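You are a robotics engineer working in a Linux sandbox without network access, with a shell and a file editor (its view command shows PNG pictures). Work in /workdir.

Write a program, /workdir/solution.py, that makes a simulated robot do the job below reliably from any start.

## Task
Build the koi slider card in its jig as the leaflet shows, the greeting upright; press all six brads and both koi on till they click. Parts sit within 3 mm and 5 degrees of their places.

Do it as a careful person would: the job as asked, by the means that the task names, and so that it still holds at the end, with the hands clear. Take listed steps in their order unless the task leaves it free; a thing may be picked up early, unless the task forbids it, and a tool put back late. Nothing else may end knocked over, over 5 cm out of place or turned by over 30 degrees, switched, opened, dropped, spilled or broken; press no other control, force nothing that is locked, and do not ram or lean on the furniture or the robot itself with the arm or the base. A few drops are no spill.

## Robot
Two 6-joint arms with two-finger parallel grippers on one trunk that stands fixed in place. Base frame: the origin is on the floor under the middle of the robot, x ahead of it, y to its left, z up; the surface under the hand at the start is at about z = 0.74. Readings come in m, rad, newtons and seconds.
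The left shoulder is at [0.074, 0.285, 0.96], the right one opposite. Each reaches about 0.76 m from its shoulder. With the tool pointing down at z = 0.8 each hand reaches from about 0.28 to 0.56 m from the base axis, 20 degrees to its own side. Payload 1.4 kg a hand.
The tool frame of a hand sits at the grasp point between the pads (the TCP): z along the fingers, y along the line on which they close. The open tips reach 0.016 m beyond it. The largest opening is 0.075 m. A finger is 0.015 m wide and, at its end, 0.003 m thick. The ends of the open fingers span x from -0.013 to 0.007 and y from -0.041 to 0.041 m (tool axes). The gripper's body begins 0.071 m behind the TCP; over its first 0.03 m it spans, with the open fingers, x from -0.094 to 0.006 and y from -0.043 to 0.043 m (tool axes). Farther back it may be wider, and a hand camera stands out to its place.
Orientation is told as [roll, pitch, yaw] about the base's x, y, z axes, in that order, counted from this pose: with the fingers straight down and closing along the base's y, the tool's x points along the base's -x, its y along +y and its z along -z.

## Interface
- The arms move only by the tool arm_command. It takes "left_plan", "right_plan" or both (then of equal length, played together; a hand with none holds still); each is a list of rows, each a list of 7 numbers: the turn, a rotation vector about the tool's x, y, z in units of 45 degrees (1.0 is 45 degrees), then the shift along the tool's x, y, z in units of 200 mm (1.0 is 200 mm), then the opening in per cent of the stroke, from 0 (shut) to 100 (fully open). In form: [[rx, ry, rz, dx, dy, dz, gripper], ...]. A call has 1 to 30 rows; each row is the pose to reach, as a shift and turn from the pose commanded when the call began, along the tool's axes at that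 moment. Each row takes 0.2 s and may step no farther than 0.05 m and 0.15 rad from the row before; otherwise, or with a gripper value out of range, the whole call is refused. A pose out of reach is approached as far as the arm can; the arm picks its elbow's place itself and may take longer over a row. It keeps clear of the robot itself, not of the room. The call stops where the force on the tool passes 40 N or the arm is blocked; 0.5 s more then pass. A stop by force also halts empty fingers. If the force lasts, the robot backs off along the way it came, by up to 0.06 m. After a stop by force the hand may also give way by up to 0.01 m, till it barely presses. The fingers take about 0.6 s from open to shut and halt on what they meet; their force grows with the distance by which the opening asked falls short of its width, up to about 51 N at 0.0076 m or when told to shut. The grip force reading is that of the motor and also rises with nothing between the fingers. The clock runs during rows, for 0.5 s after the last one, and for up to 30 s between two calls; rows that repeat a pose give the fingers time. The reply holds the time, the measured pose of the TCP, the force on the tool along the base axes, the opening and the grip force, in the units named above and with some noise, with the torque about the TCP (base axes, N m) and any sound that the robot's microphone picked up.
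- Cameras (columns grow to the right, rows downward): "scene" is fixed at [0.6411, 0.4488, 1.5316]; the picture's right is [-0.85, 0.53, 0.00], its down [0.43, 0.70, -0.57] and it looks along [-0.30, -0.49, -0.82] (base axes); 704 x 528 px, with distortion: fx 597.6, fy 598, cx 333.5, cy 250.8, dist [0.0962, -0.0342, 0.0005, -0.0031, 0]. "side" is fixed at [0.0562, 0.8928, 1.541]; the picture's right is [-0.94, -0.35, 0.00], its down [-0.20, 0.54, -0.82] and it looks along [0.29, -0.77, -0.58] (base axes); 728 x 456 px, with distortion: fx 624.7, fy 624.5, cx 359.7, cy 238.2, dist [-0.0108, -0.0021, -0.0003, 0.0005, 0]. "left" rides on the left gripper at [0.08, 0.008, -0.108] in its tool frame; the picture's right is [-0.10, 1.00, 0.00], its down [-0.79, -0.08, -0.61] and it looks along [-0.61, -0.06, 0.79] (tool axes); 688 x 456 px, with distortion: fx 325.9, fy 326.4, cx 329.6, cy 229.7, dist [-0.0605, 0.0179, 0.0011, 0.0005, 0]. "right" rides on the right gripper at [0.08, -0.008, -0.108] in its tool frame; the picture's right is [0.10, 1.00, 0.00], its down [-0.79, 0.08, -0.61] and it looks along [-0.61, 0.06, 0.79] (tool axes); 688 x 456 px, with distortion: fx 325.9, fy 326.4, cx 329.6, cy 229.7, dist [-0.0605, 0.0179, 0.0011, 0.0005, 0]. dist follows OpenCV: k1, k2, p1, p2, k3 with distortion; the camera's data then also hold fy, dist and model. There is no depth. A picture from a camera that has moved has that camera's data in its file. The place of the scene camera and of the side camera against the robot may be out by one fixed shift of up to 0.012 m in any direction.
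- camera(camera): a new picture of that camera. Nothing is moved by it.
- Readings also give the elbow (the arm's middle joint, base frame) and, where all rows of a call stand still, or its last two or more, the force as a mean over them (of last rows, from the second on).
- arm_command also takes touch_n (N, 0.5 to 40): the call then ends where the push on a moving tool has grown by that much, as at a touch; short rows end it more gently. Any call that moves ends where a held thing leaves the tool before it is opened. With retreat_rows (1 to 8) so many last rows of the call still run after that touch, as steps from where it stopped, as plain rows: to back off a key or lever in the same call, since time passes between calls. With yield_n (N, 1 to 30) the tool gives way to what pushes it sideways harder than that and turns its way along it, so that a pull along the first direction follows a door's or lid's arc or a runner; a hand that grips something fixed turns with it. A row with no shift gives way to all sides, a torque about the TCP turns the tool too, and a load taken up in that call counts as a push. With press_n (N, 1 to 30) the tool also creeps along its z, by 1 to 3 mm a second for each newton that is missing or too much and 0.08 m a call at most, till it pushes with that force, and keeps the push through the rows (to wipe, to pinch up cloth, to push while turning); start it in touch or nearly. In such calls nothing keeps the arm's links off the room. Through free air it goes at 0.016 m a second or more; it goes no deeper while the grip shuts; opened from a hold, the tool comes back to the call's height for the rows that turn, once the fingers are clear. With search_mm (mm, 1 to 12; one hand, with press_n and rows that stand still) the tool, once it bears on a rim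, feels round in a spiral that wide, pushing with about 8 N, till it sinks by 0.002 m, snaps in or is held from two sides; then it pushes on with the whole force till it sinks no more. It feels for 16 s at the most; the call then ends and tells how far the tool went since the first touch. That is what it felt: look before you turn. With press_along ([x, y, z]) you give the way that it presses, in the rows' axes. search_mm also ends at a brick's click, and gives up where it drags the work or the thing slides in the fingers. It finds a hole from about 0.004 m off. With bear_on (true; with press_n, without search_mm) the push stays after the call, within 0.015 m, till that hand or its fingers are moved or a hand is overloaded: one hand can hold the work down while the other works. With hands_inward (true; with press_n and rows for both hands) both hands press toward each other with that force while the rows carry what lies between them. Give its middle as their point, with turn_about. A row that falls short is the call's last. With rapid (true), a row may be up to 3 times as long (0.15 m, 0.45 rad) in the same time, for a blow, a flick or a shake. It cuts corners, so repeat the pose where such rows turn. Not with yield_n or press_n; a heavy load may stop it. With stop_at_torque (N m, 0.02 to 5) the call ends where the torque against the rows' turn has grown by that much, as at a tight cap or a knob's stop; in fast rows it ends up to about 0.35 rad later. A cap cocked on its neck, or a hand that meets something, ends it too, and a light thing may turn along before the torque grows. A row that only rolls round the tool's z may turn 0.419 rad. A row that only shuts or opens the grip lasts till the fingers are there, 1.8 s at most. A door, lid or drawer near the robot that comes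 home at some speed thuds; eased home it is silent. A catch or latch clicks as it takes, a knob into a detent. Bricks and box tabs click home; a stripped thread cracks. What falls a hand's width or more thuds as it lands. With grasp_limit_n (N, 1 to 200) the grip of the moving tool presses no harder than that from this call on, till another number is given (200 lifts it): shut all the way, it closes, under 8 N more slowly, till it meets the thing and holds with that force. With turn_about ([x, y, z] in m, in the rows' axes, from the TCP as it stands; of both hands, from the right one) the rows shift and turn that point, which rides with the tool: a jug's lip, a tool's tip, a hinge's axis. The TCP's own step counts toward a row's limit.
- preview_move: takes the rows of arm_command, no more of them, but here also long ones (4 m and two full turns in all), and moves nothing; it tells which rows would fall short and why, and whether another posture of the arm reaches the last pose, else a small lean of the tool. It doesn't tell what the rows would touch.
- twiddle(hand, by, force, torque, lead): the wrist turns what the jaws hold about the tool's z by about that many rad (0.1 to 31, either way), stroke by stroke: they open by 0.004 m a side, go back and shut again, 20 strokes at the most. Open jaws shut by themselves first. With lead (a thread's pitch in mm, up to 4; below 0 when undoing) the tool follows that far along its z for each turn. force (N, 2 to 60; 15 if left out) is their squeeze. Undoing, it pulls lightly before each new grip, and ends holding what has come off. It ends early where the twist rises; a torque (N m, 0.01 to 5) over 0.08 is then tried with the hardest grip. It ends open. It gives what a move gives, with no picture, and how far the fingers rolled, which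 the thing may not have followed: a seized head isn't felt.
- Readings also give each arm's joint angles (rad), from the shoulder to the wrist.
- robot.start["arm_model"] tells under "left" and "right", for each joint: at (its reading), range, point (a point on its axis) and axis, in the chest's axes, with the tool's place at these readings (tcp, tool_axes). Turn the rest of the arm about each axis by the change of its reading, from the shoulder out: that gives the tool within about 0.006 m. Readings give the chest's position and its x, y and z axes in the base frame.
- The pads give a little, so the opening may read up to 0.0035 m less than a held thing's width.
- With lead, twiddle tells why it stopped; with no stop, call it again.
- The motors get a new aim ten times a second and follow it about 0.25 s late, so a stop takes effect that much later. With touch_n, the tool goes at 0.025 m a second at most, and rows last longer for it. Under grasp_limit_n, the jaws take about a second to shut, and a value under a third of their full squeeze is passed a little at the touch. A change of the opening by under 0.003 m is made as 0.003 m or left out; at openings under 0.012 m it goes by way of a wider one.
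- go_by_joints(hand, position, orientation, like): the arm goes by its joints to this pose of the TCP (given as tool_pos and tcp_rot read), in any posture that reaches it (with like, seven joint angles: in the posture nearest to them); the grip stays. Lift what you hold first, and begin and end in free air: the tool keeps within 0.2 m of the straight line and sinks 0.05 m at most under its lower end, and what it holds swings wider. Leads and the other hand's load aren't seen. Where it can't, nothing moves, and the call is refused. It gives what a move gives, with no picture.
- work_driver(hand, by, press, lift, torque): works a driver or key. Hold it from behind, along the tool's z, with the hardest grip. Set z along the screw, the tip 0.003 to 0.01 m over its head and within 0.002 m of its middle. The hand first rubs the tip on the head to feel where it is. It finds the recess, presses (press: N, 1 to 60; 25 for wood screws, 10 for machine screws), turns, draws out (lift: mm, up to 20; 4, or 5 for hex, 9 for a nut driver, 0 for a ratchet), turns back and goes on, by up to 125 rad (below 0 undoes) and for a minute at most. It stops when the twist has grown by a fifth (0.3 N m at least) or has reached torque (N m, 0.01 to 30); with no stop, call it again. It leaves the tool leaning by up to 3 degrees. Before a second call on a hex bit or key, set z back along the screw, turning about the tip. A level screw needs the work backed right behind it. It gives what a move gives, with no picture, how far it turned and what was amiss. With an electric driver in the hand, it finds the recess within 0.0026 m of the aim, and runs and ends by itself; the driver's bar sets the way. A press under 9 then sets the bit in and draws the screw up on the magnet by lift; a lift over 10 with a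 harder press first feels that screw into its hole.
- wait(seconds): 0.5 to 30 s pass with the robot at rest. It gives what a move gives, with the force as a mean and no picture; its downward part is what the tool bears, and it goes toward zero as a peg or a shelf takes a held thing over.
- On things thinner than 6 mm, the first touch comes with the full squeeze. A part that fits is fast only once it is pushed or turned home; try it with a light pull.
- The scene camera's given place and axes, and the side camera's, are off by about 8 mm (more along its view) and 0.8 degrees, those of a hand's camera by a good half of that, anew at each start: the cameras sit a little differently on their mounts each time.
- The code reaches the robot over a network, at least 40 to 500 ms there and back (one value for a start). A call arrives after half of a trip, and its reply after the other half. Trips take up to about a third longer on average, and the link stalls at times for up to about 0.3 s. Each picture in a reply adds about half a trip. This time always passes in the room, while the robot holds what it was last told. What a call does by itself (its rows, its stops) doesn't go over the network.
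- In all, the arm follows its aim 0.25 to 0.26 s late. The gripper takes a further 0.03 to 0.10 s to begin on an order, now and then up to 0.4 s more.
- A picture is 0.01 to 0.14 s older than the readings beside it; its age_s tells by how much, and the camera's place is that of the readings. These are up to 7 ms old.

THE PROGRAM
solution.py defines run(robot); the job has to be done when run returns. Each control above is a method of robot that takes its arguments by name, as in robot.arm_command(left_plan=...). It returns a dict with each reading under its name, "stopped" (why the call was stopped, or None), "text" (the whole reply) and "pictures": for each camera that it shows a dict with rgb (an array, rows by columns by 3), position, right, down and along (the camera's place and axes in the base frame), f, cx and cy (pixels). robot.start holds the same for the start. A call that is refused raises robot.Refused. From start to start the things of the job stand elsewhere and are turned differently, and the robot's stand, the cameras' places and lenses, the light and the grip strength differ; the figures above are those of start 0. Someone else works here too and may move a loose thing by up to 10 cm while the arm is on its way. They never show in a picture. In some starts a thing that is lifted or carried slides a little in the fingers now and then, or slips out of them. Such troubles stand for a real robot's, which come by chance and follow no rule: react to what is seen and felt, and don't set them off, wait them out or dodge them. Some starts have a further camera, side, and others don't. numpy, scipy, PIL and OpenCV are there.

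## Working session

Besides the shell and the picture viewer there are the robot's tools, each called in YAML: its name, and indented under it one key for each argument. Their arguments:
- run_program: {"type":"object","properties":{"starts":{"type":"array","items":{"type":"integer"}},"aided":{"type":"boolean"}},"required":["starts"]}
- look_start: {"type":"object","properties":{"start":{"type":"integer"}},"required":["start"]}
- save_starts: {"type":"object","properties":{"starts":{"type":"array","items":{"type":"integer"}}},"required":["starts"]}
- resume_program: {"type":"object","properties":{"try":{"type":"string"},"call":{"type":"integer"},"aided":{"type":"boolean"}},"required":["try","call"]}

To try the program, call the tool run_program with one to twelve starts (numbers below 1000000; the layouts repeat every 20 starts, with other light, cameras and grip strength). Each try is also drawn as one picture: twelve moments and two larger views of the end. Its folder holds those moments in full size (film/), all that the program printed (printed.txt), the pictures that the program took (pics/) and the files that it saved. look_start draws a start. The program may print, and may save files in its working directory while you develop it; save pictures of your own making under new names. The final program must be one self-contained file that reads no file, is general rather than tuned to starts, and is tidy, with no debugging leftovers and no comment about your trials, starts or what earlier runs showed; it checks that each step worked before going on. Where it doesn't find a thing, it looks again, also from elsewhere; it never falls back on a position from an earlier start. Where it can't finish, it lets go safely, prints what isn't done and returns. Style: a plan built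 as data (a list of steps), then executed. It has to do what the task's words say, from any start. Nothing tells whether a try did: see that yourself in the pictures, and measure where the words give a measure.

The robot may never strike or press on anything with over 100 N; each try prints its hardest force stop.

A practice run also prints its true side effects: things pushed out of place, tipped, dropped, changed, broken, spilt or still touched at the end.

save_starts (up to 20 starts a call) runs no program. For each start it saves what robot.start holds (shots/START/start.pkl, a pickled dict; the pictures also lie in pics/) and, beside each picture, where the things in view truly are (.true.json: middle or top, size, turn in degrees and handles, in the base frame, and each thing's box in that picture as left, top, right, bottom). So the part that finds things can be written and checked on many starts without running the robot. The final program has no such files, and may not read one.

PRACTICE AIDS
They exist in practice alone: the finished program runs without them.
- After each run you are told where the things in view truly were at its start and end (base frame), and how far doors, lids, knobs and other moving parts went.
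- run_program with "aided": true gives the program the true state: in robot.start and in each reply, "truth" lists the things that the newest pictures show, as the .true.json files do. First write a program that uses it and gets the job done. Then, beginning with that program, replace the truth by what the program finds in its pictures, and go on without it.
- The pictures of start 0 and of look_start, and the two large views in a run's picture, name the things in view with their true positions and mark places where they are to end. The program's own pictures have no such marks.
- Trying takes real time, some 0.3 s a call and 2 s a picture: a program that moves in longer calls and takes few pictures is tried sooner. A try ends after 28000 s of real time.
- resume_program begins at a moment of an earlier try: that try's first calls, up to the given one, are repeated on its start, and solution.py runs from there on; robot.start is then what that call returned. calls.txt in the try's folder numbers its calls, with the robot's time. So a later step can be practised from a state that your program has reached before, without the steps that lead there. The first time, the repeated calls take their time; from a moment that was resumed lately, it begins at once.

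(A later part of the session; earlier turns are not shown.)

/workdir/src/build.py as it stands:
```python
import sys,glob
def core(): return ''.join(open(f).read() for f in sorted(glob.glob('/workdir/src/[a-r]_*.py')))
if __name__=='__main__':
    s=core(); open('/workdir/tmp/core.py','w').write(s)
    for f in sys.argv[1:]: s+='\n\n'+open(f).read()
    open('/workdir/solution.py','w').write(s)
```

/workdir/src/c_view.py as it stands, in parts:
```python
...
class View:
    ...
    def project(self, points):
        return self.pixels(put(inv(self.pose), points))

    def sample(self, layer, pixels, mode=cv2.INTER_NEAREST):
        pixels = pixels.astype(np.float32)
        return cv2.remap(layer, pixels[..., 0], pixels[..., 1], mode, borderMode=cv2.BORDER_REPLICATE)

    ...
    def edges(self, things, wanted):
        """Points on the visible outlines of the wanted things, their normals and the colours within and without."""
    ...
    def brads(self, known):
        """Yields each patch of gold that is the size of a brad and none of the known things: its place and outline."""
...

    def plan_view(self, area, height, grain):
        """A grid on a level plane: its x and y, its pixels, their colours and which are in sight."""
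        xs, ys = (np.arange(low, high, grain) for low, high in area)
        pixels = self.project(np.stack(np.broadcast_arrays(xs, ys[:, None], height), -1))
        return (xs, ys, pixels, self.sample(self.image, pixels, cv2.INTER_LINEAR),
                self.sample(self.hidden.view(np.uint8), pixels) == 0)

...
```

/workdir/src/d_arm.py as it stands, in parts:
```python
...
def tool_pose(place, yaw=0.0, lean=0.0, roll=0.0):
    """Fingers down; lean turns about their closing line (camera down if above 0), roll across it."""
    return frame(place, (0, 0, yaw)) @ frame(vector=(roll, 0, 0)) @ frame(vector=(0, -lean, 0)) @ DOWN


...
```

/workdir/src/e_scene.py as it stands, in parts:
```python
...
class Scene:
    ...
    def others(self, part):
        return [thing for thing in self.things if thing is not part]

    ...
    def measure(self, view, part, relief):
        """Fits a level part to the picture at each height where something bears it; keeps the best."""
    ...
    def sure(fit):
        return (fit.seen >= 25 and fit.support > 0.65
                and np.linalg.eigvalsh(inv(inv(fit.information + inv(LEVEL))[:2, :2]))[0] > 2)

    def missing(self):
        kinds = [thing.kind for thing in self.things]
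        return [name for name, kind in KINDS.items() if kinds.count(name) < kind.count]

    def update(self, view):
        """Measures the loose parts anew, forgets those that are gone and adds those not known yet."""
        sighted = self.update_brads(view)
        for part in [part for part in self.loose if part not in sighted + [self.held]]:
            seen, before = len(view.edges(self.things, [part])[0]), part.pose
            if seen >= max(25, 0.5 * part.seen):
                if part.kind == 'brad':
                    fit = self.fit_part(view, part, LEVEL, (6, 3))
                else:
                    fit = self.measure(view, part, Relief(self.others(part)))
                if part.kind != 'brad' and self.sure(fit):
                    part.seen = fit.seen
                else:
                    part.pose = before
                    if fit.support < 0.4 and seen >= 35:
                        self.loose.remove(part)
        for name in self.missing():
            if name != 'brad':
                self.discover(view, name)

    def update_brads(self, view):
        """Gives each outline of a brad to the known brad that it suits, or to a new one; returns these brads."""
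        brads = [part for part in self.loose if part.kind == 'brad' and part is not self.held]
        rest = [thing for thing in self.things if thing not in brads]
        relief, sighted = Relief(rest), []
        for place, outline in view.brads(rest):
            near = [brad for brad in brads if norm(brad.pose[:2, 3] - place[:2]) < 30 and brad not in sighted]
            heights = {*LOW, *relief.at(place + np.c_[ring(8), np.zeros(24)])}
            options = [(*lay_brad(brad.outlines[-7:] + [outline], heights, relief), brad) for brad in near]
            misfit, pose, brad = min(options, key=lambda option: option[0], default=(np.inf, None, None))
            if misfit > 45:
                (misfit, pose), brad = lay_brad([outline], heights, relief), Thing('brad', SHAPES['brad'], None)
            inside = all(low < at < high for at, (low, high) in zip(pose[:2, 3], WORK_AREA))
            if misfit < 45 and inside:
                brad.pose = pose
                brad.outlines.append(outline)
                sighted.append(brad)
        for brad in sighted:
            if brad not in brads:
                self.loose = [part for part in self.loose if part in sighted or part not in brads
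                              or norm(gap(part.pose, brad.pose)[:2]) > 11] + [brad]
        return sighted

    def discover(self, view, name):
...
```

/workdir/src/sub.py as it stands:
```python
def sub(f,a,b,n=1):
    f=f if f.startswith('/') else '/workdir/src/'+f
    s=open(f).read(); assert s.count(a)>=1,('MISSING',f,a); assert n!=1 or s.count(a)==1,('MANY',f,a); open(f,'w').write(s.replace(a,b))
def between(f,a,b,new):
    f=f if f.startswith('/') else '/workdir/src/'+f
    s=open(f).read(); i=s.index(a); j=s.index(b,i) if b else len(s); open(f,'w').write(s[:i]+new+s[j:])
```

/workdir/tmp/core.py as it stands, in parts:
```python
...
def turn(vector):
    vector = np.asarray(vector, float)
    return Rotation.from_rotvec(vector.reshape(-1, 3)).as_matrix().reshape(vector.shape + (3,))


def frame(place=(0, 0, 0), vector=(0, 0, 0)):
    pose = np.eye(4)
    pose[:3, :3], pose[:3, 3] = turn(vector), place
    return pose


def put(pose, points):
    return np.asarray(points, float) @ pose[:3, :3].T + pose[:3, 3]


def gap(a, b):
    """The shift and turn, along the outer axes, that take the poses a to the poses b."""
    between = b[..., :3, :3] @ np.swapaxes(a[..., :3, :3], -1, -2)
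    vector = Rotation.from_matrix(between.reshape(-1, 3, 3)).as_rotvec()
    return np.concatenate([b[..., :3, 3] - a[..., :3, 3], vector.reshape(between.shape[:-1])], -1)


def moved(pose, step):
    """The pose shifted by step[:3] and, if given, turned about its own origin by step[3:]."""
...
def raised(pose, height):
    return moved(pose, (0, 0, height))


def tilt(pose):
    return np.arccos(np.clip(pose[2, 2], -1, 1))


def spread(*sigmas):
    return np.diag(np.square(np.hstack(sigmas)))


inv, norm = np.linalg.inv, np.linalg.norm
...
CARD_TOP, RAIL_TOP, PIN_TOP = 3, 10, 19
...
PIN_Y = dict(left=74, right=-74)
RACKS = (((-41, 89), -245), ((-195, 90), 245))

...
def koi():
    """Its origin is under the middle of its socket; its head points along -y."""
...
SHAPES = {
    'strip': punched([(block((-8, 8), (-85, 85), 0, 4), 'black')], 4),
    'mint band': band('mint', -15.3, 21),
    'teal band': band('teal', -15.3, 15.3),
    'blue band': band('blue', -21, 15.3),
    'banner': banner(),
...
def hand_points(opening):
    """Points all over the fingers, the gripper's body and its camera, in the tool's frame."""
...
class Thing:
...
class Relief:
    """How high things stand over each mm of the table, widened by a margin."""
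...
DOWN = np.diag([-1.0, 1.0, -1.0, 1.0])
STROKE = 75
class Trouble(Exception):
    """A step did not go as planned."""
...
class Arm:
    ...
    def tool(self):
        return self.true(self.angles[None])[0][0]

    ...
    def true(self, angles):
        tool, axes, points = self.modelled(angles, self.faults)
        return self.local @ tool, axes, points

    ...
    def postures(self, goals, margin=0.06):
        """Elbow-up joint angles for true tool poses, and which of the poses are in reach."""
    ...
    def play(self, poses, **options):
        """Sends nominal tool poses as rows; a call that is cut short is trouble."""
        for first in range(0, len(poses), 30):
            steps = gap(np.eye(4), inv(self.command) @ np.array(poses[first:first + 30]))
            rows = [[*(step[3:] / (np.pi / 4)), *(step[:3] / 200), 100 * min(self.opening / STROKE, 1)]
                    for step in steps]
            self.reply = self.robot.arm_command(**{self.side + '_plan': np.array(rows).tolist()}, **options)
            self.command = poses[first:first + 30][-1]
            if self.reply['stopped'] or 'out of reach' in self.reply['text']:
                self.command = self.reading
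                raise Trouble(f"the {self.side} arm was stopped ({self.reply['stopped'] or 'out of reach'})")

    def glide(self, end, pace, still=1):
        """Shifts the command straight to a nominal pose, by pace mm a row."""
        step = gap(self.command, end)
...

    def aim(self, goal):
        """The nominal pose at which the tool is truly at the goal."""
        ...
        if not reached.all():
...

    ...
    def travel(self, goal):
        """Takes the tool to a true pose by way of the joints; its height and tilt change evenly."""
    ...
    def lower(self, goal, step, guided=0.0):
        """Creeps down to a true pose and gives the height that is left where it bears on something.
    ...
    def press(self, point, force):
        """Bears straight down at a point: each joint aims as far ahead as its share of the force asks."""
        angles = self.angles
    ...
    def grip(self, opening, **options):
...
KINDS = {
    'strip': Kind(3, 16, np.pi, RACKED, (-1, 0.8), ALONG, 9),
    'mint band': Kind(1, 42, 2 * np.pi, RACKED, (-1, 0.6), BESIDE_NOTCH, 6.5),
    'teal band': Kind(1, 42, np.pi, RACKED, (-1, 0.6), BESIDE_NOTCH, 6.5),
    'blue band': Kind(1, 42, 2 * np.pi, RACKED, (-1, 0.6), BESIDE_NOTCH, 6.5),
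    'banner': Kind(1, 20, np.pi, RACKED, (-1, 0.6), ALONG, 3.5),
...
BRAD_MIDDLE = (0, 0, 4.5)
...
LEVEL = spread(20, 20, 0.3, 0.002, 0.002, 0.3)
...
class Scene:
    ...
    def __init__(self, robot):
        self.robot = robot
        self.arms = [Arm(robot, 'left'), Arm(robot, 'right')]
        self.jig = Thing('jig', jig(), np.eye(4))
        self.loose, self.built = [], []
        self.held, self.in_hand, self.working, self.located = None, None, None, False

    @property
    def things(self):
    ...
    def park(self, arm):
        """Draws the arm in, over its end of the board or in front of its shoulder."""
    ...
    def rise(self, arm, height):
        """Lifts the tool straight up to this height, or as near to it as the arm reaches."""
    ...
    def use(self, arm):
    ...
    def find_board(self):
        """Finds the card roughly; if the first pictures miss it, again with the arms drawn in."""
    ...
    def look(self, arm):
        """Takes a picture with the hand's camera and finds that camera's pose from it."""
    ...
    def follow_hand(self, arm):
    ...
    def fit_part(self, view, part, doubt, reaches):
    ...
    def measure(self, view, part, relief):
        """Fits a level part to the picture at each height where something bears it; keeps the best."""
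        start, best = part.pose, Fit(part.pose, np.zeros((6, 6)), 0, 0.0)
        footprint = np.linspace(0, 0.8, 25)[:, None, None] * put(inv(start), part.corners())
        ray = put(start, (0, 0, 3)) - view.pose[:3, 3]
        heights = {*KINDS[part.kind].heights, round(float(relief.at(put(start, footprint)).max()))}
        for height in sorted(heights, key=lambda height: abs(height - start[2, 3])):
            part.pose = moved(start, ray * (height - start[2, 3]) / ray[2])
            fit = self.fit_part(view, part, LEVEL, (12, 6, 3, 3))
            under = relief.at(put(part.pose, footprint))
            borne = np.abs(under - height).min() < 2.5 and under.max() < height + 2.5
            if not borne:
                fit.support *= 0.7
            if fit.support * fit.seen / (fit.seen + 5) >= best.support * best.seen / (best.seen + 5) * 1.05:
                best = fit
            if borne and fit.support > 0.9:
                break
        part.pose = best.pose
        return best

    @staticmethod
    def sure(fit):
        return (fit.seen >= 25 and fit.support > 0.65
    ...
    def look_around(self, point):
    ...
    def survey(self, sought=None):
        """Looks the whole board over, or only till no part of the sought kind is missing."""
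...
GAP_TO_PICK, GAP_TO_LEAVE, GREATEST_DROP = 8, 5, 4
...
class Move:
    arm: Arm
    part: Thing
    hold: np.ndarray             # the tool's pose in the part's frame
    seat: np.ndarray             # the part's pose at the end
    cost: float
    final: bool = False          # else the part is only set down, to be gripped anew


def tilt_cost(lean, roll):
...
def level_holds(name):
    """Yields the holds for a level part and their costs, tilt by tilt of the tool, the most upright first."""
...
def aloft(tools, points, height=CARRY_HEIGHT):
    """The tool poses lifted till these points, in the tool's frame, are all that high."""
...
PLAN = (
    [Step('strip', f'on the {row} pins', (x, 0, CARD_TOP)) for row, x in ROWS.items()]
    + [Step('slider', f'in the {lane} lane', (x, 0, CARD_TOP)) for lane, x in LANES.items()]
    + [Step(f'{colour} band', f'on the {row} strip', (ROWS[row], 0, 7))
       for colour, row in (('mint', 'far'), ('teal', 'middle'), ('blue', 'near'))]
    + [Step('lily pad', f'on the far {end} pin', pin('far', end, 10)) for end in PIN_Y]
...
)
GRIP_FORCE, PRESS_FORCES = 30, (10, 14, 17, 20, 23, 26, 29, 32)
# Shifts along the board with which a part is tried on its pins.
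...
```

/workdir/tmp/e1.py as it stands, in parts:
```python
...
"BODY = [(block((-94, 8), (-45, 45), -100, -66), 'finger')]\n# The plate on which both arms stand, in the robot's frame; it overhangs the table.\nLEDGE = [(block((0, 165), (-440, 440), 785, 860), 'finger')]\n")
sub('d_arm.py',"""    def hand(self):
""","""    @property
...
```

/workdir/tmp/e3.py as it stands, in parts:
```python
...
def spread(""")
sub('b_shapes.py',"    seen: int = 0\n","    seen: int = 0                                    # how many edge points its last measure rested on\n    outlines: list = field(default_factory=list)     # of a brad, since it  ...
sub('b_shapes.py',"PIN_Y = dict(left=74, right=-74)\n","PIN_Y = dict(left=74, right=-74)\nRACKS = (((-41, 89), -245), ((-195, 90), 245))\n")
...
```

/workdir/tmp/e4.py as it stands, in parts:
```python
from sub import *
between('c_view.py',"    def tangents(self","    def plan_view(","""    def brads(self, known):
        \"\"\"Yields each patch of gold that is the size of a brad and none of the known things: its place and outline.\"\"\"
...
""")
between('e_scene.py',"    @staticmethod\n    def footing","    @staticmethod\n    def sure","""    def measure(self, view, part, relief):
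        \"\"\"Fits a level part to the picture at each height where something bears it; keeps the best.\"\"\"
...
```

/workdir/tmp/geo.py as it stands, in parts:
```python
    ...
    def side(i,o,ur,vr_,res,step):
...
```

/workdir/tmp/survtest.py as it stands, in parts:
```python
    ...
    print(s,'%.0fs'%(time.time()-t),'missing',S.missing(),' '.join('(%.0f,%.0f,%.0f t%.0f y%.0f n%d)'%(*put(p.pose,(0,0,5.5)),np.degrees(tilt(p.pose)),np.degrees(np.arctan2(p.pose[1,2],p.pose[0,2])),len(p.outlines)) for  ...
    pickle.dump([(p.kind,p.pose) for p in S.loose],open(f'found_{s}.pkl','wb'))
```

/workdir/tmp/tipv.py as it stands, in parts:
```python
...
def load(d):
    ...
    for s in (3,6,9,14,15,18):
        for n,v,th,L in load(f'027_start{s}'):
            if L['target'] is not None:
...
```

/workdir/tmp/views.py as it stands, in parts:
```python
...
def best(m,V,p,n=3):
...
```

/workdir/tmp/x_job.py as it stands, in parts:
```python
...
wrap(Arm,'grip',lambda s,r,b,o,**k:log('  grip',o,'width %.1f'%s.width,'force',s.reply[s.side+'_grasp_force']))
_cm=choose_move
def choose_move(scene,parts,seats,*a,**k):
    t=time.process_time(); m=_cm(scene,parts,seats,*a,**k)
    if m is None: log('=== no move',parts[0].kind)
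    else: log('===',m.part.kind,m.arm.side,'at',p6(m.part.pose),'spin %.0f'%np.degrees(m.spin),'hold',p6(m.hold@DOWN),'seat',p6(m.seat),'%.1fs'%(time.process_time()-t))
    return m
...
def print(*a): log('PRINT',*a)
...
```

```bash
cd /workdir/src && cat > /tmp/e.py <<'EOF'
from sub import *
between('e_scene.py','    def update(self, view):','    def update_brads','''    def update(self, view):
        """Measures the loose parts anew, forgets those that are gone and adds those not known yet."""
        self.update_brads(view)
        for part in [part for part in self.loose if part.kind != 'brad' and part is not self.held]:
            seen, before = len(view.edges(self.things, [part])[0]), part.pose
            if seen >= max(25, 0.5 * part.seen):
                fit = self.measure(view, part, Relief(self.others(part)))
                if self.sure(fit):
                    part.seen = fit.seen
                else:
                    part.pose = before
                    if fit.support < 0.4 and seen >= 35:
                        self.loose.remove(part)
        for name in self.missing():
            if name != 'brad':
                self.discover(view, name)

''')
sub('e_scene.py','''Gives each outline of a brad to the known brad that it suits, or to a new one; returns these brads.''','''Gives each outline of a brad to the known brad that it suits, or to a new one.''')
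sub('e_scene.py','''        return sighted
''','')
EOF
PYTHONPATH=. python3 /tmp/e.py && python3 build.py && cd ../tmp && (python3 survtest.py '[3,6,9]' & python3 survtest.py '[14,15,18]'; wait); python3 ink.py
```

```text
14 21s missing [] (-126,122,6 t0 y0 n7) (-233,58,-3 t180 y-90 n4) (-208,-6,6 t0 y0 n2) (-107,-124,6 t0 y0 n7) (-140,-146,6 t0 y0 n6) (-208,-243,6 t0 y0 n3)
15 21s missing [] (-131,119,6 t0 y0 n8) (-137,41,6 t0 y0 n8) (-207,155,6 t0 y0 n4) (-161,-59,6 t0 y0 n5) (-227,10,-2 t90 y180 n2) (-204,-30,6 t0 y0 n3)
18 21s missing [] (-153,110,6 t0 y0 n5) (10,-116,6 t0 y0 n9) (-203,279,6 t0 y0 n2) (-209,104,6 t0 y0 n4) (-218,163,-2 t90 y100 n4) (-159,-15,6 t0 y0 n6)
3 20s missing [] (107,-39,-2 t90 y-0 n6) (-208,43,6 t0 y0 n8) (-190,71,6 t0 y0 n8) (98,110,6 t0 y0 n5) (-224,-32,-4 t0 y0 n5) (-221,-105,-4 t0 y0 n5)
6 24s missing [] (-128,46,6 t0 y0 n9) (-223,282,-4 t0 y0 n5) (72,122,6 t0 y0 n3) (109,-134,-4 t0 y0 n1) (-228,-100,-3 t180 y-90 n5) (-143,-119,6 t0 y0 n8)
9 20s missing [] (-158,30,6 t0 y0 n5) (-219,121,-0 t40 y-150 n4) (-221,47,-4 t0 y0 n3) (-57,-137,6 t0 y0 n7) (-207,-216,6 t0 y0 n5) (99,-135,6 t0 y0 n2)
[99 99 99 99 99 99 99 98 98 98 98 98 96 91 84 84 88 90 87 87 88 84 82 86
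 89 85 82 87 94 95 93 86 81 81 84 83 82 84 88 89 84 79 82 88 89 83 78 82
 89 90 83 78 82 86 82 79 84 92 95 94 90 83 78 83 89 88 81 78 83 86 81 78
 81 81 77 79 85 89 91 93 95 91 82 76 81 88 90 87 80 78 84 90 91 88 82 80
 84 86 83 79 82 86 83 79 80 82 81 80 83 88 93 95 95 95 96 96 96 96 95 95
 95 95 95 95 95]
```

View /workdir/tmp/m1.png

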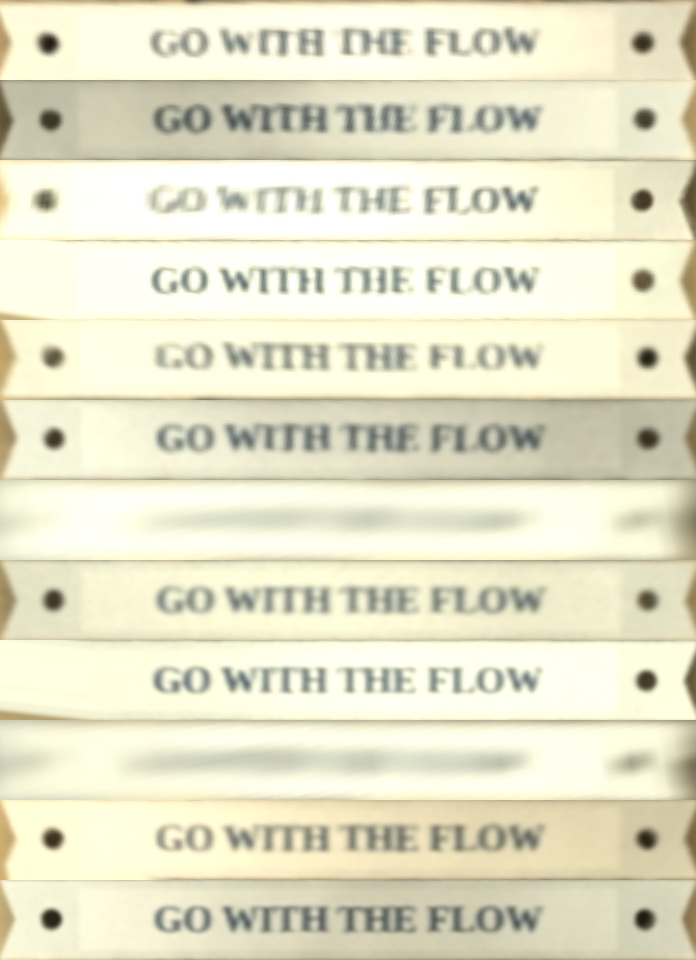

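```bash
cd /workdir/src && cat > /tmp/e.py <<'EOF'
from sub import *
sub('c_view.py','''    def plan_view(self, area, height, grain):''','''    def reads_backward(self, pose):
        """Whether the gaps between the words show that the banner lies the other way round than this pose."""
        ys = np.multiply.outer((1, -1), WORD_GAPS)[..., None] + (-1, 0, 1, -4, -3, 3, 4)
        points = np.stack(np.broadcast_arrays(np.linspace(-3, 3, 13), ys.reshape(-1, 1), 3), -1)
        pixels = self.project(put(pose, points))
        light = np.log(self.sample(self.image, pixels, cv2.INTER_LINEAR).mean((1, 2)) + 1).reshape(ys.shape)
        forward, backward = light[..., :3].mean((1, 2)) - light[..., 3:].mean((1, 2))
        return backward > forward + 0.04 and not self.sample(self.hidden.view(np.uint8), pixels).any()

    def plan_view(self, area, height, grain):''')
sub('b_shapes.py','''RACKS = (''','''WORD_GAPS = (33, 4, -18.3)       # along the banner's y, in "GO WITH THE FLOW"
RACKS = (''')
sub('e_scene.py','''        part.pose = best.pose
        return best
''','''        part.pose = best.pose
        if part.kind == 'banner' and self.sure(best) and view.reads_backward(part.pose):
            part.pose = part.pose @ frame(vector=(0, 0, np.pi))
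        return best
''')
sub('d_arm.py','''            self.reply = self.robot.arm_command(**{self.side + '_plan': np.array(rows).tolist()}, **options)
''','''            try:
                self.reply = self.robot.arm_command(**{self.side + '_plan': np.array(rows).tolist()}, **options)
            except self.robot.Refused as refusal:
                raise Trouble(f'a move was refused ({refusal})') from None
            self.sounds += str(self.reply.get('heard', ''))
''')
EOF
PYTHONPATH=. python3 /tmp/e.py && python3 build.py && cd ../tmp && cat > ink.py <<'EOF'
from tipv import *
from core import *
def ev(self,pose):
        ys = np.multiply.outer((1, -1), WORD_GAPS)[..., None] + (-1, 0, 1, -4, -3, 3, 4)
        points = np.stack(np.broadcast_arrays(np.linspace(-3, 3, 13), ys.reshape(-1, 1), 3), -1)
        pixels = self.project(put(pose, points))
        light = np.log(self.sample(self.image, pixels, cv2.INTER_LINEAR).mean((1, 2)) + 1).reshape(ys.shape)
        forward, backward = light[..., :3].mean((1, 2)) - light[..., 3:].mean((1, 2))
        return None if self.sample(self.hidden.view(np.uint8), pixels).any() else forward-backward
for s in (3,6,9,14,15,18):
    pose=[p for k,p in pickle.load(open(f'found_{s}.pkl','rb')) if k=='banner'][0]; o=[]
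    for n,v,th,L in load(f'027_start{s}'):
        e=ev(v,pose)
        if e is not None: o.append('%.0f:%.2f'%(norm(v.pose[:3,3]-pose[:3,3]),e))
    print(s,pose[:3,3].round(1),*o)
EOF
python3 ink.py
```

```text
3 [-160.4  244.9   10. ] 310:0.29 261:0.32 272:0.30 283:0.24 265:0.16 248:0.26
6 [-160.6  245.9   10.1] 325:0.16 260:0.13 253:0.14 275:0.13 482:0.01
9 [-160.4  245.8   10. ] 236:0.12 269:0.13 213:0.26 493:0.01
14 [-160.6  245.3   10.3] 266:0.17 282:0.19 242:0.23 202:0.27 284:0.20 200:0.22 484:0.03
15 [-159.9  247.6   10. ] 256:-0.12 277:-0.09 185:-0.12
18 [-161.7  245.2   10. ] 261:0.20 279:0.22 251:0.26 261:0.21
```

```bash
cd /workdir/src && cat > /tmp/e.py <<'EOF'
from sub import *
between('c_view.py','    def reads_backward','    def plan_view','''    def reading_way(self, pose):
        """Above 0 if the gaps between the banner's words lie as this pose has it, below 0 if the other way round."""
        ys = np.arange(-60, 60.1, 0.5)
        pixels = self.project(put(pose, np.stack(np.broadcast_arrays(np.linspace(-3, 3, 13), ys[:, None], 3), -1)))
        if self.sample(self.hidden.view(np.uint8), pixels).any():
            return 0.0
        light = np.log(self.sample(self.image, pixels, cv2.INTER_LINEAR).mean((1, 2)) + 1)
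        spaces = np.convolve(light, np.ones(7) / 7, 'same') - np.convolve(light, np.ones(25) / 25, 'same')
        places = np.multiply.outer((1, -1), WORD_GAPS)[:, None] + np.arange(-4, 4.1, 0.5)[:, None]
        forward, backward = np.interp(places, ys, spaces).mean(2).max(1)
        return forward - backward

''')
sub('e_scene.py','view.reads_backward(part.pose)','view.reading_way(part.pose) < -0.03')
EOF
PYTHONPATH=. python3 /tmp/e.py && python3 build.py && cd ../tmp && cat > ink.py <<'EOF'
from tipv import *
from core import *
for s in (3,6,9,14,15,18):
    pose=[p for k,p in pickle.load(open(f'found_{s}.pkl','rb')) if k=='banner'][0]; o=[]
    for n,v,th,L in load(f'027_start{s}'):
        e=v.reading_way(pose)
        if e: o.append('%.0f:%.3f'%(norm(v.pose[:3,3]-pose[:3,3]),e))
    print(s,pose[:3,3].round(1),*o)
EOF
python3 ink.py
```

```text
3 [-160.4  244.9   10. ] 310:0.132 261:0.135 272:0.154 265:0.094 248:0.128
6 [-160.6  245.9   10.1] 325:0.108 253:0.130 482:0.006
9 [-160.4  245.8   10. ] 236:0.118 213:0.121 493:0.007
14 [-160.6  245.3   10.3] 266:0.127 202:0.142
15 [-159.9  247.6   10. ]
18 [-161.7  245.2   10. ] 251:0.121
```

```bash
cd /workdir/src && cat > /tmp/e.py <<'EOF'
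from sub import *
sub('e_scene.py','view.reading_way(part.pose) < -0.03','view.reading_way(part.pose) < -0.05')
between('g_job.py','GRIP_FORCE, PRESS_FORCES',None,'''ATTEMPTS = 10
GRIP_FORCE, PRESS_FORCES = 30, (10, 14, 17, 20, 23, 26, 29, 32)
# Shifts, along the fingers' width and their closing line, with which a part is tried on its pins.
FEELERS = ((0, 0), (0, 0), (1.3, 0), (-1.3, 0), (0, 1.3), (0, -1.3), (2.6, 0), (-2.6, 0))
# How a part may have moved in the fingers, along the tool's axes.
STEADY, SLID = spread(1, 0.5, 0.4, 0.006, 0.006, 0.01), spread(6, 0.5, 4, 0.01, 0.12, 0.015)
NEARBY = spread(2, 2, 0.3, 0.002, 0.002, 0.03)
PLACE_TOLERANCE, TURN_TOLERANCE = 2.0, np.radians(3)


class Job(Scene):

    def clear_height(self, tool):
        points = hand_points(STROKE)
        if self.held:
            corners = put(self.in_hand @ inv(self.held.pose), self.held.corners())
            points = np.vstack([hand_points(KINDS[self.held.kind].width), corners])
        return aloft(tool, points)

    def lift(self, arm):
        self.rise(arm, self.clear_height(arm.tool)[2, 3])

    def watch(self, arm):
        view = self.look(arm)
        if view is None:
            raise Trouble('the board is not in sight')
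        return view

    # Picking

    def confirm(self, arm, part, reaches):
        """Measures the part that is to be gripped anew, unless it is hidden; it must still be where it was."""
        view, before = self.watch(arm), part.pose
        fit = self.fit_part(view, part, LEVEL, reaches)
        if fit.seen < 10:
            part.pose = before
        elif fit.support < 0.5 or norm(gap(before, part.pose) * (1, 1, 1, 0, 0, 60)) > 4:
            part.pose = before
            self.forget(part)
            self.update(view)
            raise Trouble(f'the {part.kind} is not where it was')

    def pick(self, move):
        arm, part, kind = move.arm, move.part, KINDS[move.part.kind]
        self.use(arm)
        self.lift(arm)
        arm.opening = STROKE
        arm.travel(self.clear_height(part.pose @ move.hold))
        self.confirm(arm, part, (12, 6, 3, 3))
        arm.opening = kind.width + GAP_TO_PICK + 12
        arm.lower(raised(part.pose @ move.hold, 16), 8)
        self.confirm(arm, part, (6, 3, 3))
        arm.opening = kind.width + GAP_TO_PICK
        if arm.lower(part.pose @ move.hold, 4) > 2:
            raise Trouble(f'something is in the way beside the {part.kind}')
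        arm.grip(0, grasp_limit_n=GRIP_FORCE)
        if abs(arm.width + 1 - kind.width) > 3:
            raise Trouble(f'the grip on the {part.kind} failed')
        self.fit_part(self.watch(arm), part, NEARBY, (6, 3, 3))
        self.held, self.in_hand, move.origin = part, inv(arm.tool) @ part.pose, part.pose

    def holds(self, arm):
        return arm.width + 4 > KINDS[self.held.kind].width

    def check_held(self, arm):
        """Finds how the part lies in the fingers: it may have slid along them or swung between them."""
        part = self.held
        if not self.holds(arm):
            raise Trouble(f'the {part.kind} slipped out')
        view, axes = self.watch(arm), np.kron(np.eye(2), arm.tool[:3, :3])
        start = part.pose
        fit = self.fit_part(view, part, axes @ STEADY @ axes.T, (5, 3, 3))
        if fit.support < 0.9:
            part.pose = start
            slid = self.fit_part(view, part, axes @ SLID @ axes.T, (20, 12, 6, 3, 3))
            fit = slid if slid.support * slid.seen > 1.2 * fit.support * fit.seen + 3 else fit
        part.pose = fit.pose
        self.in_hand = inv(arm.tool) @ part.pose

    # Placing

    def carry_to(self, arm, seat):
        if arm.tool[2, 3] + 12 < self.clear_height(arm.tool)[2, 3]:
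            arm.move(raised(arm.tool, 12), pace=4)
        self.lift(arm)
        arm.travel(self.clear_height(seat @ inv(self.in_hand)))

    def hover(self, arm, seat, height):
        """Brings the held part this high over the seat; gives the tool's pose at the seat and the drop that the fingers need."""
        self.check_held(arm)
        arm.lower(raised(seat, height) @ inv(self.in_hand), 5)
        self.check_held(arm)
        goal, leaving = seat @ inv(self.in_hand), hand_points(KINDS[self.held.kind].width + GAP_TO_LEAVE)
        return goal, max(0.5, 0.5 - Relief(self.others(self.held), 1).room(goal[None], leaving)[0])

    def let_go(self, arm):
        arm.grip(max(arm.width + 1 + GAP_TO_LEAVE, arm.opening))
        self.held = None
        self.lift(arm)
        arm.grip(STROKE)

    def set_down(self, arm, place):
        part = self.held
        self.carry_to(arm, place)
        goal, drop = self.hover(arm, place, 14)
        arm.lower(raised(goal, drop), 3)
        self.let_go(arm)
        part.pose, part.outlines = place, []

    def insert(self, arm, seat, click):
        """Brings the held part over its seat and down onto its pins or post."""
        entry = {'slider': 7, 'koi': 16}.get(self.held.kind, PIN_TOP) - seat[2, 3]
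        self.carry_to(arm, seat)
        closing = arm.tool[:2, 1] / norm(arm.tool[:2, 1])
        for along, across in FEELERS:
            shift = along * closing[::-1] * (1, -1) + across * closing
            goal, drop = self.hover(arm, moved(seat, (*shift, 0)), entry + 10)
            drop *= not click
            left = drop + arm.lower(raised(goal, drop), 2.2, guided=entry - drop)
            if left < entry - (1.7 if click else 2.5):
                return
            arm.move(raised(goal, entry + 18), pace=4)
        raise Trouble(f'the {self.held.kind} does not go on')

    def press_home(self, arm):
        arm.grip(0, grasp_limit_n=200)
        try:
            for force in PRESS_FORCES:
                if 'snap' in arm.sounds or 'click' in arm.sounds:
                    return
                arm.press(put(arm.tool, self.in_hand[:3, 3]), force)
            raise Trouble(f'the {self.held.kind} does not click')
        finally:
            arm.press(arm.tool[:3, 3], 0)

    def offset(self, arm, part, seat):
        """How far a picture shows the part off its seat, in tolerances."""
        fit = self.fit_part(self.watch(arm), part, 4 * NEARBY, (10, 5, 3, 3))
        miss = gap(seat, part.pose)
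        turned = abs(miss[5]) if KINDS[part.kind].turns else 0
        if fit.seen >= 10 and fit.support < 0.4:
            return np.inf
        return max(norm(miss[:2]) / PLACE_TOLERANCE, turned / TURN_TOLERANCE)

    def centre(self, arm, seat):
        """Slides the gripped koi, which is fast on its slider, to the middle of its lane."""
        koi, self.held = self.held, None
        for _ in range(5):
            koi.pose = frame((*put(arm.tool, self.in_hand[:3, 3])[:2], seat[2, 3]), (0, 0, gap(seat, arm.tool @ self.in_hand)[5]))
            self.offset(arm, koi, seat)
            self.in_hand, miss = inv(arm.tool) @ koi.pose, gap(koi.pose, seat) * (0, 1, 0, 0, 0, 1)
            if abs(miss[1]) < 0.4 * PLACE_TOLERANCE and abs(miss[5]) < 0.5 * TURN_TOLERANCE:
                break
            goal = moved(koi.pose, miss) @ inv(self.in_hand)
            arm.glide(moved(arm.command, gap(arm.reading, arm.aim(goal))), 1, still=2)

    def place(self, move, step):
        arm, part, seat = move.arm, move.part, move.seat
        arm.sounds = ''
        self.insert(arm, seat, step.click)
        if step.click:
            self.press_home(arm)
        self.loose.remove(part)
        if part.kind == 'koi':
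            seat = frame(step.seat)
            self.centre(arm, seat)
        else:
            part.pose = seat
        self.let_go(arm)
        if part.kind != 'brad' and self.offset(arm, part, seat) > 1 and not step.click:
            self.lost = part.pose
            raise Trouble(f'the {part.kind} does not sit right')
        if part.kind not in ('slider', 'koi'):
            part.pose = seat
        self.built.append(part)

    # Steps

    def seat_for(self, step):
        if step.kind != 'koi':
            return frame(step.seat)
        slider = min((part for part in self.built if part.kind == 'slider'),
                     key=lambda part: abs(part.pose[0, 3] - step.seat[0]))
        return frame((*slider.pose[:2, 3], step.seat[2]))

    def choose(self, step):
        """The next move for this step; it looks for the part again if none is known that can be moved."""
        def best():
            parts = [part for part in self.loose if part.kind == step.kind]
            return parts and next_move(self, parts, self.seat_for(step))
        move = best()
        if not move:
            self.survey(step.kind)
            move = best()
        if move and step.kind == 'brad' and len(move.part.outlines) < 3:
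            self.look_around(put(move.part.pose, BRAD_MIDDLE))
            move = best()
        return move

    def forget(self, part):
        self.loose.remove(part)
        self.lost = part.pose

    def recover(self, move):
        """Frees the hand after a failure, and looks where a part may have got to."""
        arm = move.arm
        arm.failures.append((move.seat if self.held else move.part.pose) @ move.hold)
        if self.held and self.holds(arm):
            self.set_down(arm, move.origin)
        else:
            if self.held:
                self.follow_hand(arm)
                self.forget(self.held)
            self.let_go(arm)
        if self.lost is not None:
            place, self.lost = self.lost[:3, 3] * (1, 1, 0), None
            self.look_around(place)

    def do(self, step):
        """Works at a step till its part sits; tells whether it does."""
        failed = None
        for _ in range(ATTEMPTS):
            try:
                if failed:
                    self.recover(failed)
                    failed = None
                failed = move = self.choose(step)
                if not move:
                    continue
                self.pick(move)
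                if move.final:
                    self.place(move, step)
                    return True
                self.set_down(move.arm, move.seat)
                failed = None
            except Trouble as trouble:
                print(f'{step.kind} {step.where}: {trouble}')
        return False

    def withdraw(self):
        """Lets go of what is still held, as low as can be, and clears the hands."""
        arm = self.working
        if self.held:
            room = Relief(self.others(self.held), 2).room(np.eye(4)[None], self.held.corners())[0]
            arm.lower(raised(arm.tool, 1 - room), 3)
            self.let_go(arm)
        if arm:
            self.park(arm)


def run(robot):
    job, left = Job(robot), list(PLAN)
    try:
        job.find_board()
        job.survey()
        while left and job.do(left[0]):
            left.pop(0)
        job.withdraw()
    except Trouble as trouble:
        print(trouble)
    for step in left:
        print(f'not done: {step.kind} {step.where}')
''')
sub('f_plan.py','''    final: bool = False          # else the part is only set down, to be gripped anew
''','''    final: bool = False          # else the part is only set down, to be gripped anew
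    origin: np.ndarray = None    # the part's pose when it was gripped
''')
sub('e_scene.py','''        self.held, self.in_hand, self.working, self.located = None, None, None, False
''','''        self.held, self.in_hand, self.working, self.located = None, None, None, False
        self.lost = None
''')
sub('/workdir/tmp/x_job.py','''_cm=choose_move
def choose_move(scene,parts,seats,*a,**k):
    t=time.process_time(); m=_cm(scene,parts,seats,*a,**k)
''','''_cm=next_move
def next_move(scene,parts,seats,*a,**k):
    t=time.process_time(); m=_cm(scene,parts,seats,*a,**k)
''')
sub('/workdir/tmp/x_job.py',"""'spin %.0f'%np.degrees(m.spin),'hold',p6(m.hold@DOWN),'seat',p6(m.seat),""","""'final' if m.final else 'RELAY','cost %.2f'%m.cost,'grip',p6(m.part.pose@m.hold@DOWN),'seat',p6(m.seat),'release',p6(m.seat@m.hold@DOWN),""")
EOF
PYTHONPATH=. python3 /tmp/e.py && python3 build.py && cd ../tmp && cat > plantest.py <<'EOF'
import sys,pickle,json,glob,time,os
from core import *
import core
OFFS={0:(0,0),1:(0,150),2:(-100,0),3:(100,0),4:(50,50),5:(0,50),6:(100,150),7:(0,50),8:(50,50),9:(50,200),10:(50,150),11:(50,0),12:(0,100),13:(0,200),14:(-50,0),15:(-50,0),16:(50,100),17:(0,200),18:(-50,0),19:(0,150)}
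def truth(k):
    T={}
    for f in glob.glob(f'../shots/{k}/pics/*.true.json'):
        for t in json.load(open(f))['things']: T[(t['name'],tuple(t['centre']))]=t
    return list(T.values())
def make(k):
    class R: pass
    r=R(); r.start=pickle.load(open(f'../shots/{k}/start.pkl','rb')); S=Job(r)
    c=np.array([487+OFFS[k][0],-55+OFFS[k][1],749.])
    for a in S.arms: a.stand=frame(-c)
    def add(n,x,y,z): S.loose.append(Thing(n,SHAPES[n],frame((x,y,z))))
    if os.path.exists(f'found_{k}.pkl'):
        S.loose=[Thing(n,SHAPES[n],p) for n,p in pickle.load(open(f'found_{k}.pkl','rb'))]; return S
    for x in (-24,24,72): add('strip',x,-245,10)
    for n,x in (('banner',-160),('teal band',-90),('mint band',-15),('blue band',60)): add(n,x,245,10)
    for y in (-190,-290): add('koi',-90,y,8); add('lily pad',-160,y,10)
    for t in truth(k):
        for n in ('slider','brad'):
            if n in t['name']: p=np.array(t['centre'])*1000-c; add(n,p[0],p[1],0 if p[2]>2 else -9)
    return S
def ang(T):
    R=(T@DOWN)[:3,:3]; return 'l%.0f r%.0f'%(np.degrees(np.arctan2(-T[2,0],-T[2,2])),np.degrees(np.arcsin(T[2,1])))
def desc(m):
    a,b=m.part.pose@m.hold,m.seat@m.hold; q,_=m.arm.postures([a,b],0)
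    return '%s%s%s c%.1f y%.0f %s%s e%.0f/%.0f'%(m.part.kind[:4],m.arm.side[0].upper(),'' if m.final else '>(%.0f,%.0f t%.0f)'%(*m.seat[:2,3],np.degrees(tilt(m.seat))),m.cost,m.hold[1,3],ang(a),'' if ang(a)==ang(b) else '/'+ang(b),*np.degrees(q[:,2]))
if __name__=='__main__':
  for k in eval(sys.argv[1]):
    S=make(k); out=[]; t=time.time()
    for st in PLAN:
      for _ in range(5):
        parts=[p for p in S.loose if p.kind==st.kind]
        if not parts: break
        m=next_move(S,parts,frame(st.seat))
        if m is None: out.append(st.kind+' NONE '+str(parts[0].pose[:3,3].round())); p=parts[0]
        else: out.append(desc(m)); p=m.part; S.working=m.arm
        if m is None or m.final: S.loose.remove(p); p.pose=frame(st.seat); S.built.append(p); break
        p.pose=m.seat
        if p.kind=='brad':
            if tilt(p.pose)<0.6: p.pose=frame((*m.seat[:2,3],0))
            elif 1.4<tilt(p.pose)<2:
                z=p.pose[:3,2]; R=turn(np.array([-z[1],z[0],0])/norm(z[:2])*np.pi/2); p.pose=p.pose.copy(); p.pose[:3,:3]=R; p.pose[2,3]=7
    print(k,'%.0fs'%(time.time()-t),' | '.join(out),flush=True)
EOF
(timeout 550 python3 plantest.py '[0,3,9]' > o1.txt 2>&1 & timeout 550 python3 plantest.py '[14,6,15]' > o2.txt 2>&1; wait); cat o1.txt o2.txt
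```

```text
0 31s striR c1.0 y19 l-10 r0 e78/54 | striR c0.6 y-21 l-0 r0 e97/53 | striR c0.6 y-21 l-0 r0 e55/73 | slidR c0.2 y1 l-0 r0 e75/55 | slidR c0.1 y1 l-0 r0 e58/56 | mintL c1.6 y37 l40 r0 e94/54 | tealL c1.4 y33 l20 r0 e116/48 | blueL c1.1 y30 l10 r0 e59/53 | lilyR c1.1 y-3 l30 r0/l30 r-0 e154/66 | lilyR c0.4 y-1 l-0 r0 e129/56 | bannL c0.9 y23 l10 r0 e131/50 | bradL c0.5 y3 l20 r0 e75/52 | bradR c0.3 y0 l-0 r0 e99/55 | bradL>(-105,140 t0) c1.7 y0 l30 r0 e43/128 | bradL c0.2 y-0 l-0 r0 e87/52 | koiR c0.6 y-5 l10 r0 e115/48 | koiR c0.3 y-3 l-0 r0 e117/57
/workdir/tmp/core.py:1164: RuntimeWarning: invalid value encountered in arcsin
  return tilt_cost(np.arctan2(-tools[:, 2, 0], -tools[:, 2, 2]), np.arcsin(tools[:, 2, 1])) / 2
3 183s striR c2.5 y15 l-30 r18 e53/46 | striR>(-175,-35 t0) c1.5 y-21 l0 r-0/l-0 r0 e53/91 | striR c1.5 y15 l-30 r6 e55/48 | striR c1.8 y17 l-20 r-0 e109/56 | slidR c0.9 y-3 l30 r-0/l30 r0 e107/46 | slidR c0.5 y5 l-30 r0 e59/51 | mint band NONE [-14. 245.  10.] | tealR c2.6 y-68 l40 r-6 e52/56 | blue band NONE [ 61. 245.  10.] | lilyR c1.9 y-5 l50 r0/l50 r-0 e148/64 | lilyR c1.0 y-2 l30 r0/l30 r-0 e130/50 | bannR c1.4 y-8 l40 r0 e50/61 | bradL c1.2 y6 l40 r0/l40 r-0 e125/51 | bradR c0.9 y-7 l-40 r0 e65/47 | bradL c0.9 y0 l30 r0 e84/49 | bradR c1.2 y0 l40 r0 e148/90 | bradL>(-175,105 t0) c1.7 y3 l50 r0 e53/137 | bradL c0.5 y-5 l-20 r0 e61/52 | brad NONE [101. -39.  -2.] | koiR c2.1 y-11 l-30 r6 e88/31 | koiR c0.6 y-11 l-30 r0 e63/51
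9 69s striL c1.9 y28 l30 r6 e45/59 | striR>(-30,-245 t0) c0.7 y15 l-30 r-0/l-30 r0 e55/82 | striL c1.6 y8 l40 r-0/l40 r0 e44/70 | striR c2.3 y-28 l30 r-12 e53/52 | slidL c0.3 y-1 l-10 r0 e70/54 | slidL c0.1 y-0 l0 r0/l0 r-0 e78/54 | mintL c1.2 y-24 l-20 r-0/l-20 r0 e56/39 | tealL c1.0 y28 l0 r0/l0 r-0 e100/51 | blueL c1.4 y26 l-10 r6 e47/76 | lilyL c0.5 y-3 l-10 r0 e55/54 | lilyL c0.9 y3 l30 r0 e73/66 | bannL c0.6 y21 l-0 r0/l0 r-0 e120/72 | bradL c0.3 y-1 l-10 r0 e88/54 | bradL c0.7 y3 l30 r0 e90/66 | bradL c0.2 y-1 l-0 r0 e53/54 | bradL c1.1 y0 l20 r0/l20 r-0 e143/63 | bradL c1.2 y4 l40 r0 e45/124 | bradL>(-172,-35 t40) c0.8 y8 l10 r-0/l10 r0 e137/111 | bradL>(-175,-35 t15) c0.2 y7 l10 r0/l-15 r0 e111/75 | bradL c0.1 y-0 l-0 r0 e97/53 | koiL c0.6 y-3 l10 r6 e54/56 | koiL c1.3 y4 l40 r0/l40 r-0 e58/79
/workdir/tmp/core.py:1164: RuntimeWarning: invalid value encountered in arcsin
  return tilt_cost(np.arctan2(-tools[:, 2, 0], -tools[:, 2, 2]), np.arcsin(tools[:, 2, 1])) / 2
14 33s striR c0.7 y-21 l-0 r0/l-0 r-0 e97/56 | striR c0.6 y-21 l-0 r0 e112/75 | striR c0.6 y-21 l0 r-0/l-0 r-0 e80/89 | slidR c0.1 y1 l0 r-0/l-0 r0 e72/54 | slidR c0.1 y1 l0 r-0/l0 r0 e106/68 | mintL c1.1 y33 l20 r0 e109/52 | tealL c1.1 y30 l10 r-0/l10 r0 e127/56 | blueL c0.9 y28 l-0 r0/l-0 r-0 e78/56 | lilyR c0.7 y-3 l-10 r0 e142/55 | lilyR c0.3 y0 l0 r-0 e136/56 | bannL c0.7 y21 l0 r0/l-0 r0 e138/53 | bradL c0.2 y-1 l-0 r0 e102/55 | bradR c0.2 y0 l-0 r0 e116/55 | bradR c0.2 y0 l-0 r0 e118/55 | bradR c0.1 y0 l-0 r0 e127/76 | bradR c0.2 y0 l-0 r0 e150/54 | bradR>(-105,-35 t100) c5.1 y4 l40 r0/l-40 r0 e114/92 | bradR>(-142,-66 t90) c0.0 y12 l0 r0 e102/116 | bradR>(-142,-66 t90) c0.0 y12 l0 r0/l-0 r0 e116/116 | bradR>(-142,-66 t90) c0.0 y12 l0 r-0/l-0 r0 e116/116 | bradR>(-142,-66 t90) c0.0 y12 l0 r0/l-0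 r0 e116/116 | koiR c0.2 y-3 l-0 r-0/l-0 r0 e126/60 | koiR c0.3 y-3 l-0 r-0/l0 r-0 e130/77
```

```bash
cd /workdir/tmp && cat > far2.py <<'EOF'
from plantest import *
np.set_printoptions(precision=2,suppress=True,linewidth=200)
k=int(sys.argv[1]); S=make(k)
print(np.degrees(S.arms[0].limits).round().T, S.arms[0].points.round())
for st in PLAN[:3]:
    p=[p for p in S.loose if p.kind==st.kind][0]; S.loose.remove(p); p.pose=frame(st.seat); S.built.append(p)
def table(name,pose,what):
    kind=KINDS[name]; part=[p for p in S.loose if p.kind==name][0]
    rel=Relief(S.others(part),1); out=[]
    for floor,ways,wc in level_holds(name):
        tools=pose@ways
        for arm in S.arms:
            q,ok=arm.postures(tools,0.03); q2,ok2=arm.postures(aloft(tools,hand_points(75)),0.03)
            drop=0.5-rel.room(tools,np.vstack([hand_points(kind.width+m) for m in (0,6)]))
            for i in np.nonzero(ok&ok2&(drop<9))[0]: out.append((-min(q[i,2],q2[i,2]),arm.side[0],ang(tools[i]),'y%.0f'%ways[i,1,3],'drop %.1f'%drop[i],'e%.0f'%np.degrees(q[i,2]),'w%.0f'%np.degrees(q[i,3]),drop[i]))
    lim=0.2 if what=='pick' else kind.drop
    for s in 'lr':
        o=sorted(x for x in out if x[1]==s and x[-1]<lim); print(name,what,s,len(o),'|'.join(' '.join(x[2:-1]) for x in o[:4]))
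for name,seat in (('mint band',(44,0,7)),('blue band',(-44,0,7))):
    table(name,[p for p in S.loose if p.kind==name][0].pose,'pick'); table(name,frame(seat),'seat')
EOF
python3 far2.py 3; python3 far2.py 6
```

```text
[[-146.  -86.   22.  -86.    4. -116.]
 [ 171.  116.  173.   86.  176.  116.]] [[  60.  300.  919.]
 [  78.  308.  960.]
 [ 102.  318. 1223.]
 [ 333.  418. 1199.]
 [ 369.  434. 1126.]
 [ 333.  419. 1090.]]
mint band pick l 217 l40 r12 y-21 drop 0.0 e77 w31|l30 r12 y35 drop -0.3 e76 w36|l20 r12 y64 drop -0.4 e76 w38|l0 r-12 y61 drop -0.4 e76 w38
mint band pick r 0 
mint band seat l 0 
mint band seat r 11 l50 r-12 y-70 drop 6.4 e44 w42|l50 r-12 y-55 drop 6.4 e44 w40|l40 r-12 y-68 drop 6.1 e42 w45|l40 r-12 y-53 drop 6.1 e40 w45
blue band pick l 0 
blue band pick r 0 
blue band seat l 92 l-30 r-12 y52 drop 5.8 e76 w21|l40 r12 y68 drop 6.1 e77 w18|l50 r6 y70 drop 5.3 e74 w19|l40 r12 y53 drop 6.1 e74 w18
blue band seat r 338 l50 r-12 y-70 drop 6.4 e89 w17|l50 r-12 y-55 drop 6.4 e89 w15|l50 r-12 y-39 drop 6.4 e88 w14|l40 r-12 y-68 drop 6.1 e87 w21
[[-146.  -86.   22.  -86.    4. -116.]
 [ 171.  116.  173.   86.  176.  116.]] [[  60.  300.  919.]
 [  76.  312.  960.]
 [  95.  327. 1223.]
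 [ 294.  480. 1201.]
 [ 325.  505. 1128.]
 [ 294.  481. 1092.]]
mint band pick l 263 l40 r-12 y52 drop 0.1 e77 w34|l30 r-12 y54 drop -0.3 e77 w34|l30 r-12 y23 drop -0.3 e77 w36|l10 r-12 y-30 drop -0.3 e76 w38
mint band pick r 0 
mint band seat l 16 l50 r12 y55 drop 6.4 e44 w45|l50 r12 y70 drop 6.4 e43 w47|l40 r12 y68 drop 6.1 e44 w47|l40 r12 y53 drop 6.1 e43 w46
mint band seat r 0 
blue band pick l 0 
blue band pick r 0 
blue band seat l 393 l40 r12 y68 drop 6.1 e89 w24|l40 r12 y53 drop 6.1 e88 w22|l50 r12 y-19 drop 6.4 e87 w12|l40 r12 y37 drop 6.1 e88 w21
blue band seat r 50 l50 r-12 y-70 drop 6.4 e77 w8|l50 r-12 y-55 drop 6.4 e74 w8|l50 r-12 y-39 drop 6.4 e71 w9|l40 r-12 y-68 drop 6.1 e69 w19
```

```bash
cd /workdir/tmp && cat > far3.py <<'EOF'
from plantest import *
np.set_printoptions(precision=2,suppress=True,linewidth=200)
S=make(3); a=S.arms[0]
print(a.limits,a.zero)
for x in (-15,0,20,40,50,60):
  o=[]
  for lean,roll in ((0,0),(0,6),(0,12),(0,18),(0,24),(20,12),(40,12),(50,12)):
    best=[]
    for side in (1,-1):
      for s in (1,-1):
        for ls in (1,-1):
          for y in (-60,-29,29,60):
            t=tool_pose((x,245+y,22),side*np.pi/2,np.radians(lean*ls),np.radians(roll*s)); q,ok=a.postures([t],0.0)
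            if ok[0]: best.append(np.degrees(q[0,2]))
    o.append('l%d r%d:%s'%(lean,roll,'%.0f'%max(best) if best else '-'))
  print(x,*o)
EOF
python3 far3.py; grep -n "limits\|0.38" ../src/d_arm.py; python3 - <<'EOF'
import pickle
s=pickle.load(open('/workdir/shots/3/start.pkl','rb')); print(s['arm_model']['left'])
EOF
```

```text
[[-2.55  2.99]
 [-1.51  2.03]
 [ 0.38  3.02]
 [-1.51  1.51]
 [ 0.06  3.08]
 [-2.03  2.03]] [-0.41  0.1   1.81  1.23  1.58 -0.41]
-15 l0 r0:47 l0 r6:63 l0 r12:75 l0 r18:85 l0 r24:94 l20 r12:75 l40 r12:76 l50 r12:76
0 l0 r0:32 l0 r6:54 l0 r12:68 l0 r18:79 l0 r24:88 l20 r12:69 l40 r12:69 l50 r12:69
20 l0 r0:- l0 r6:38 l0 r12:57 l0 r18:70 l0 r24:81 l20 r12:58 l40 r12:58 l50 r12:59
40 l0 r0:- l0 r6:- l0 r12:43 l0 r18:60 l0 r24:72 l20 r12:44 l40 r12:45 l50 r12:45
50 l0 r0:- l0 r6:- l0 r12:33 l0 r18:54 l0 r24:68 l20 r12:34 l40 r12:35 l50 r12:35
60 l0 r0:- l0 r6:- l0 r12:- l0 r18:47 l0 r24:62 l20 r12:- l40 r12:- l50 r12:-
31:        self.zero, self.limits, axes, points = (
33:        self.limits = self.limits + (0.03, -0.03)
34:        self.limits[2, 0] = 0.38
113:        low, high = (self.limits + (margin, -margin)).T
{'at': [-0.40945, 0.09896, 0.0, 1.80502, 1.23325, 1.58197, -0.40823], 'range': [[-2.58309, 3.01942], [-1.53589, 2.05949], [0.0, 0.0], [0.03491, 3.05433], [-1.53589, 1.53589], [0.03491, 3.10669], [-2.05949, 2.05949]], 'point': [[0.06, 0.3, -0.0409], [0.0784, 0.3079, 0.0], [0.0784, 0.3079, 0.0], [0.1023, 0.3183, 0.2627], [0.3327, 0.4183, 0.2393], [0.3692, 0.4342, 0.1655], [0.3329, 0.4189, 0.13]], 'axis': [[0.0, 0.0, -1.0], [-0.3981, 0.9174, 0.0], [0.0, 0.0, 0.0], [-0.3981, 0.9174, 0.0], [-0.3981, 0.9174, 0.0], [0.9173, 0.3981, 0.0045], [0.0004, -0.0121, 0.9999]], 'slides': [False, False, False, False, False, False, False], 'tcp': [0.2889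, 0.4204, -0.001], 'tool_axes': [[-1.0, -0.0012, 0.0004], [-0.0012, 0.9999, 0.0121], [-0.0004, 0.0121, -0.9999]]}
```

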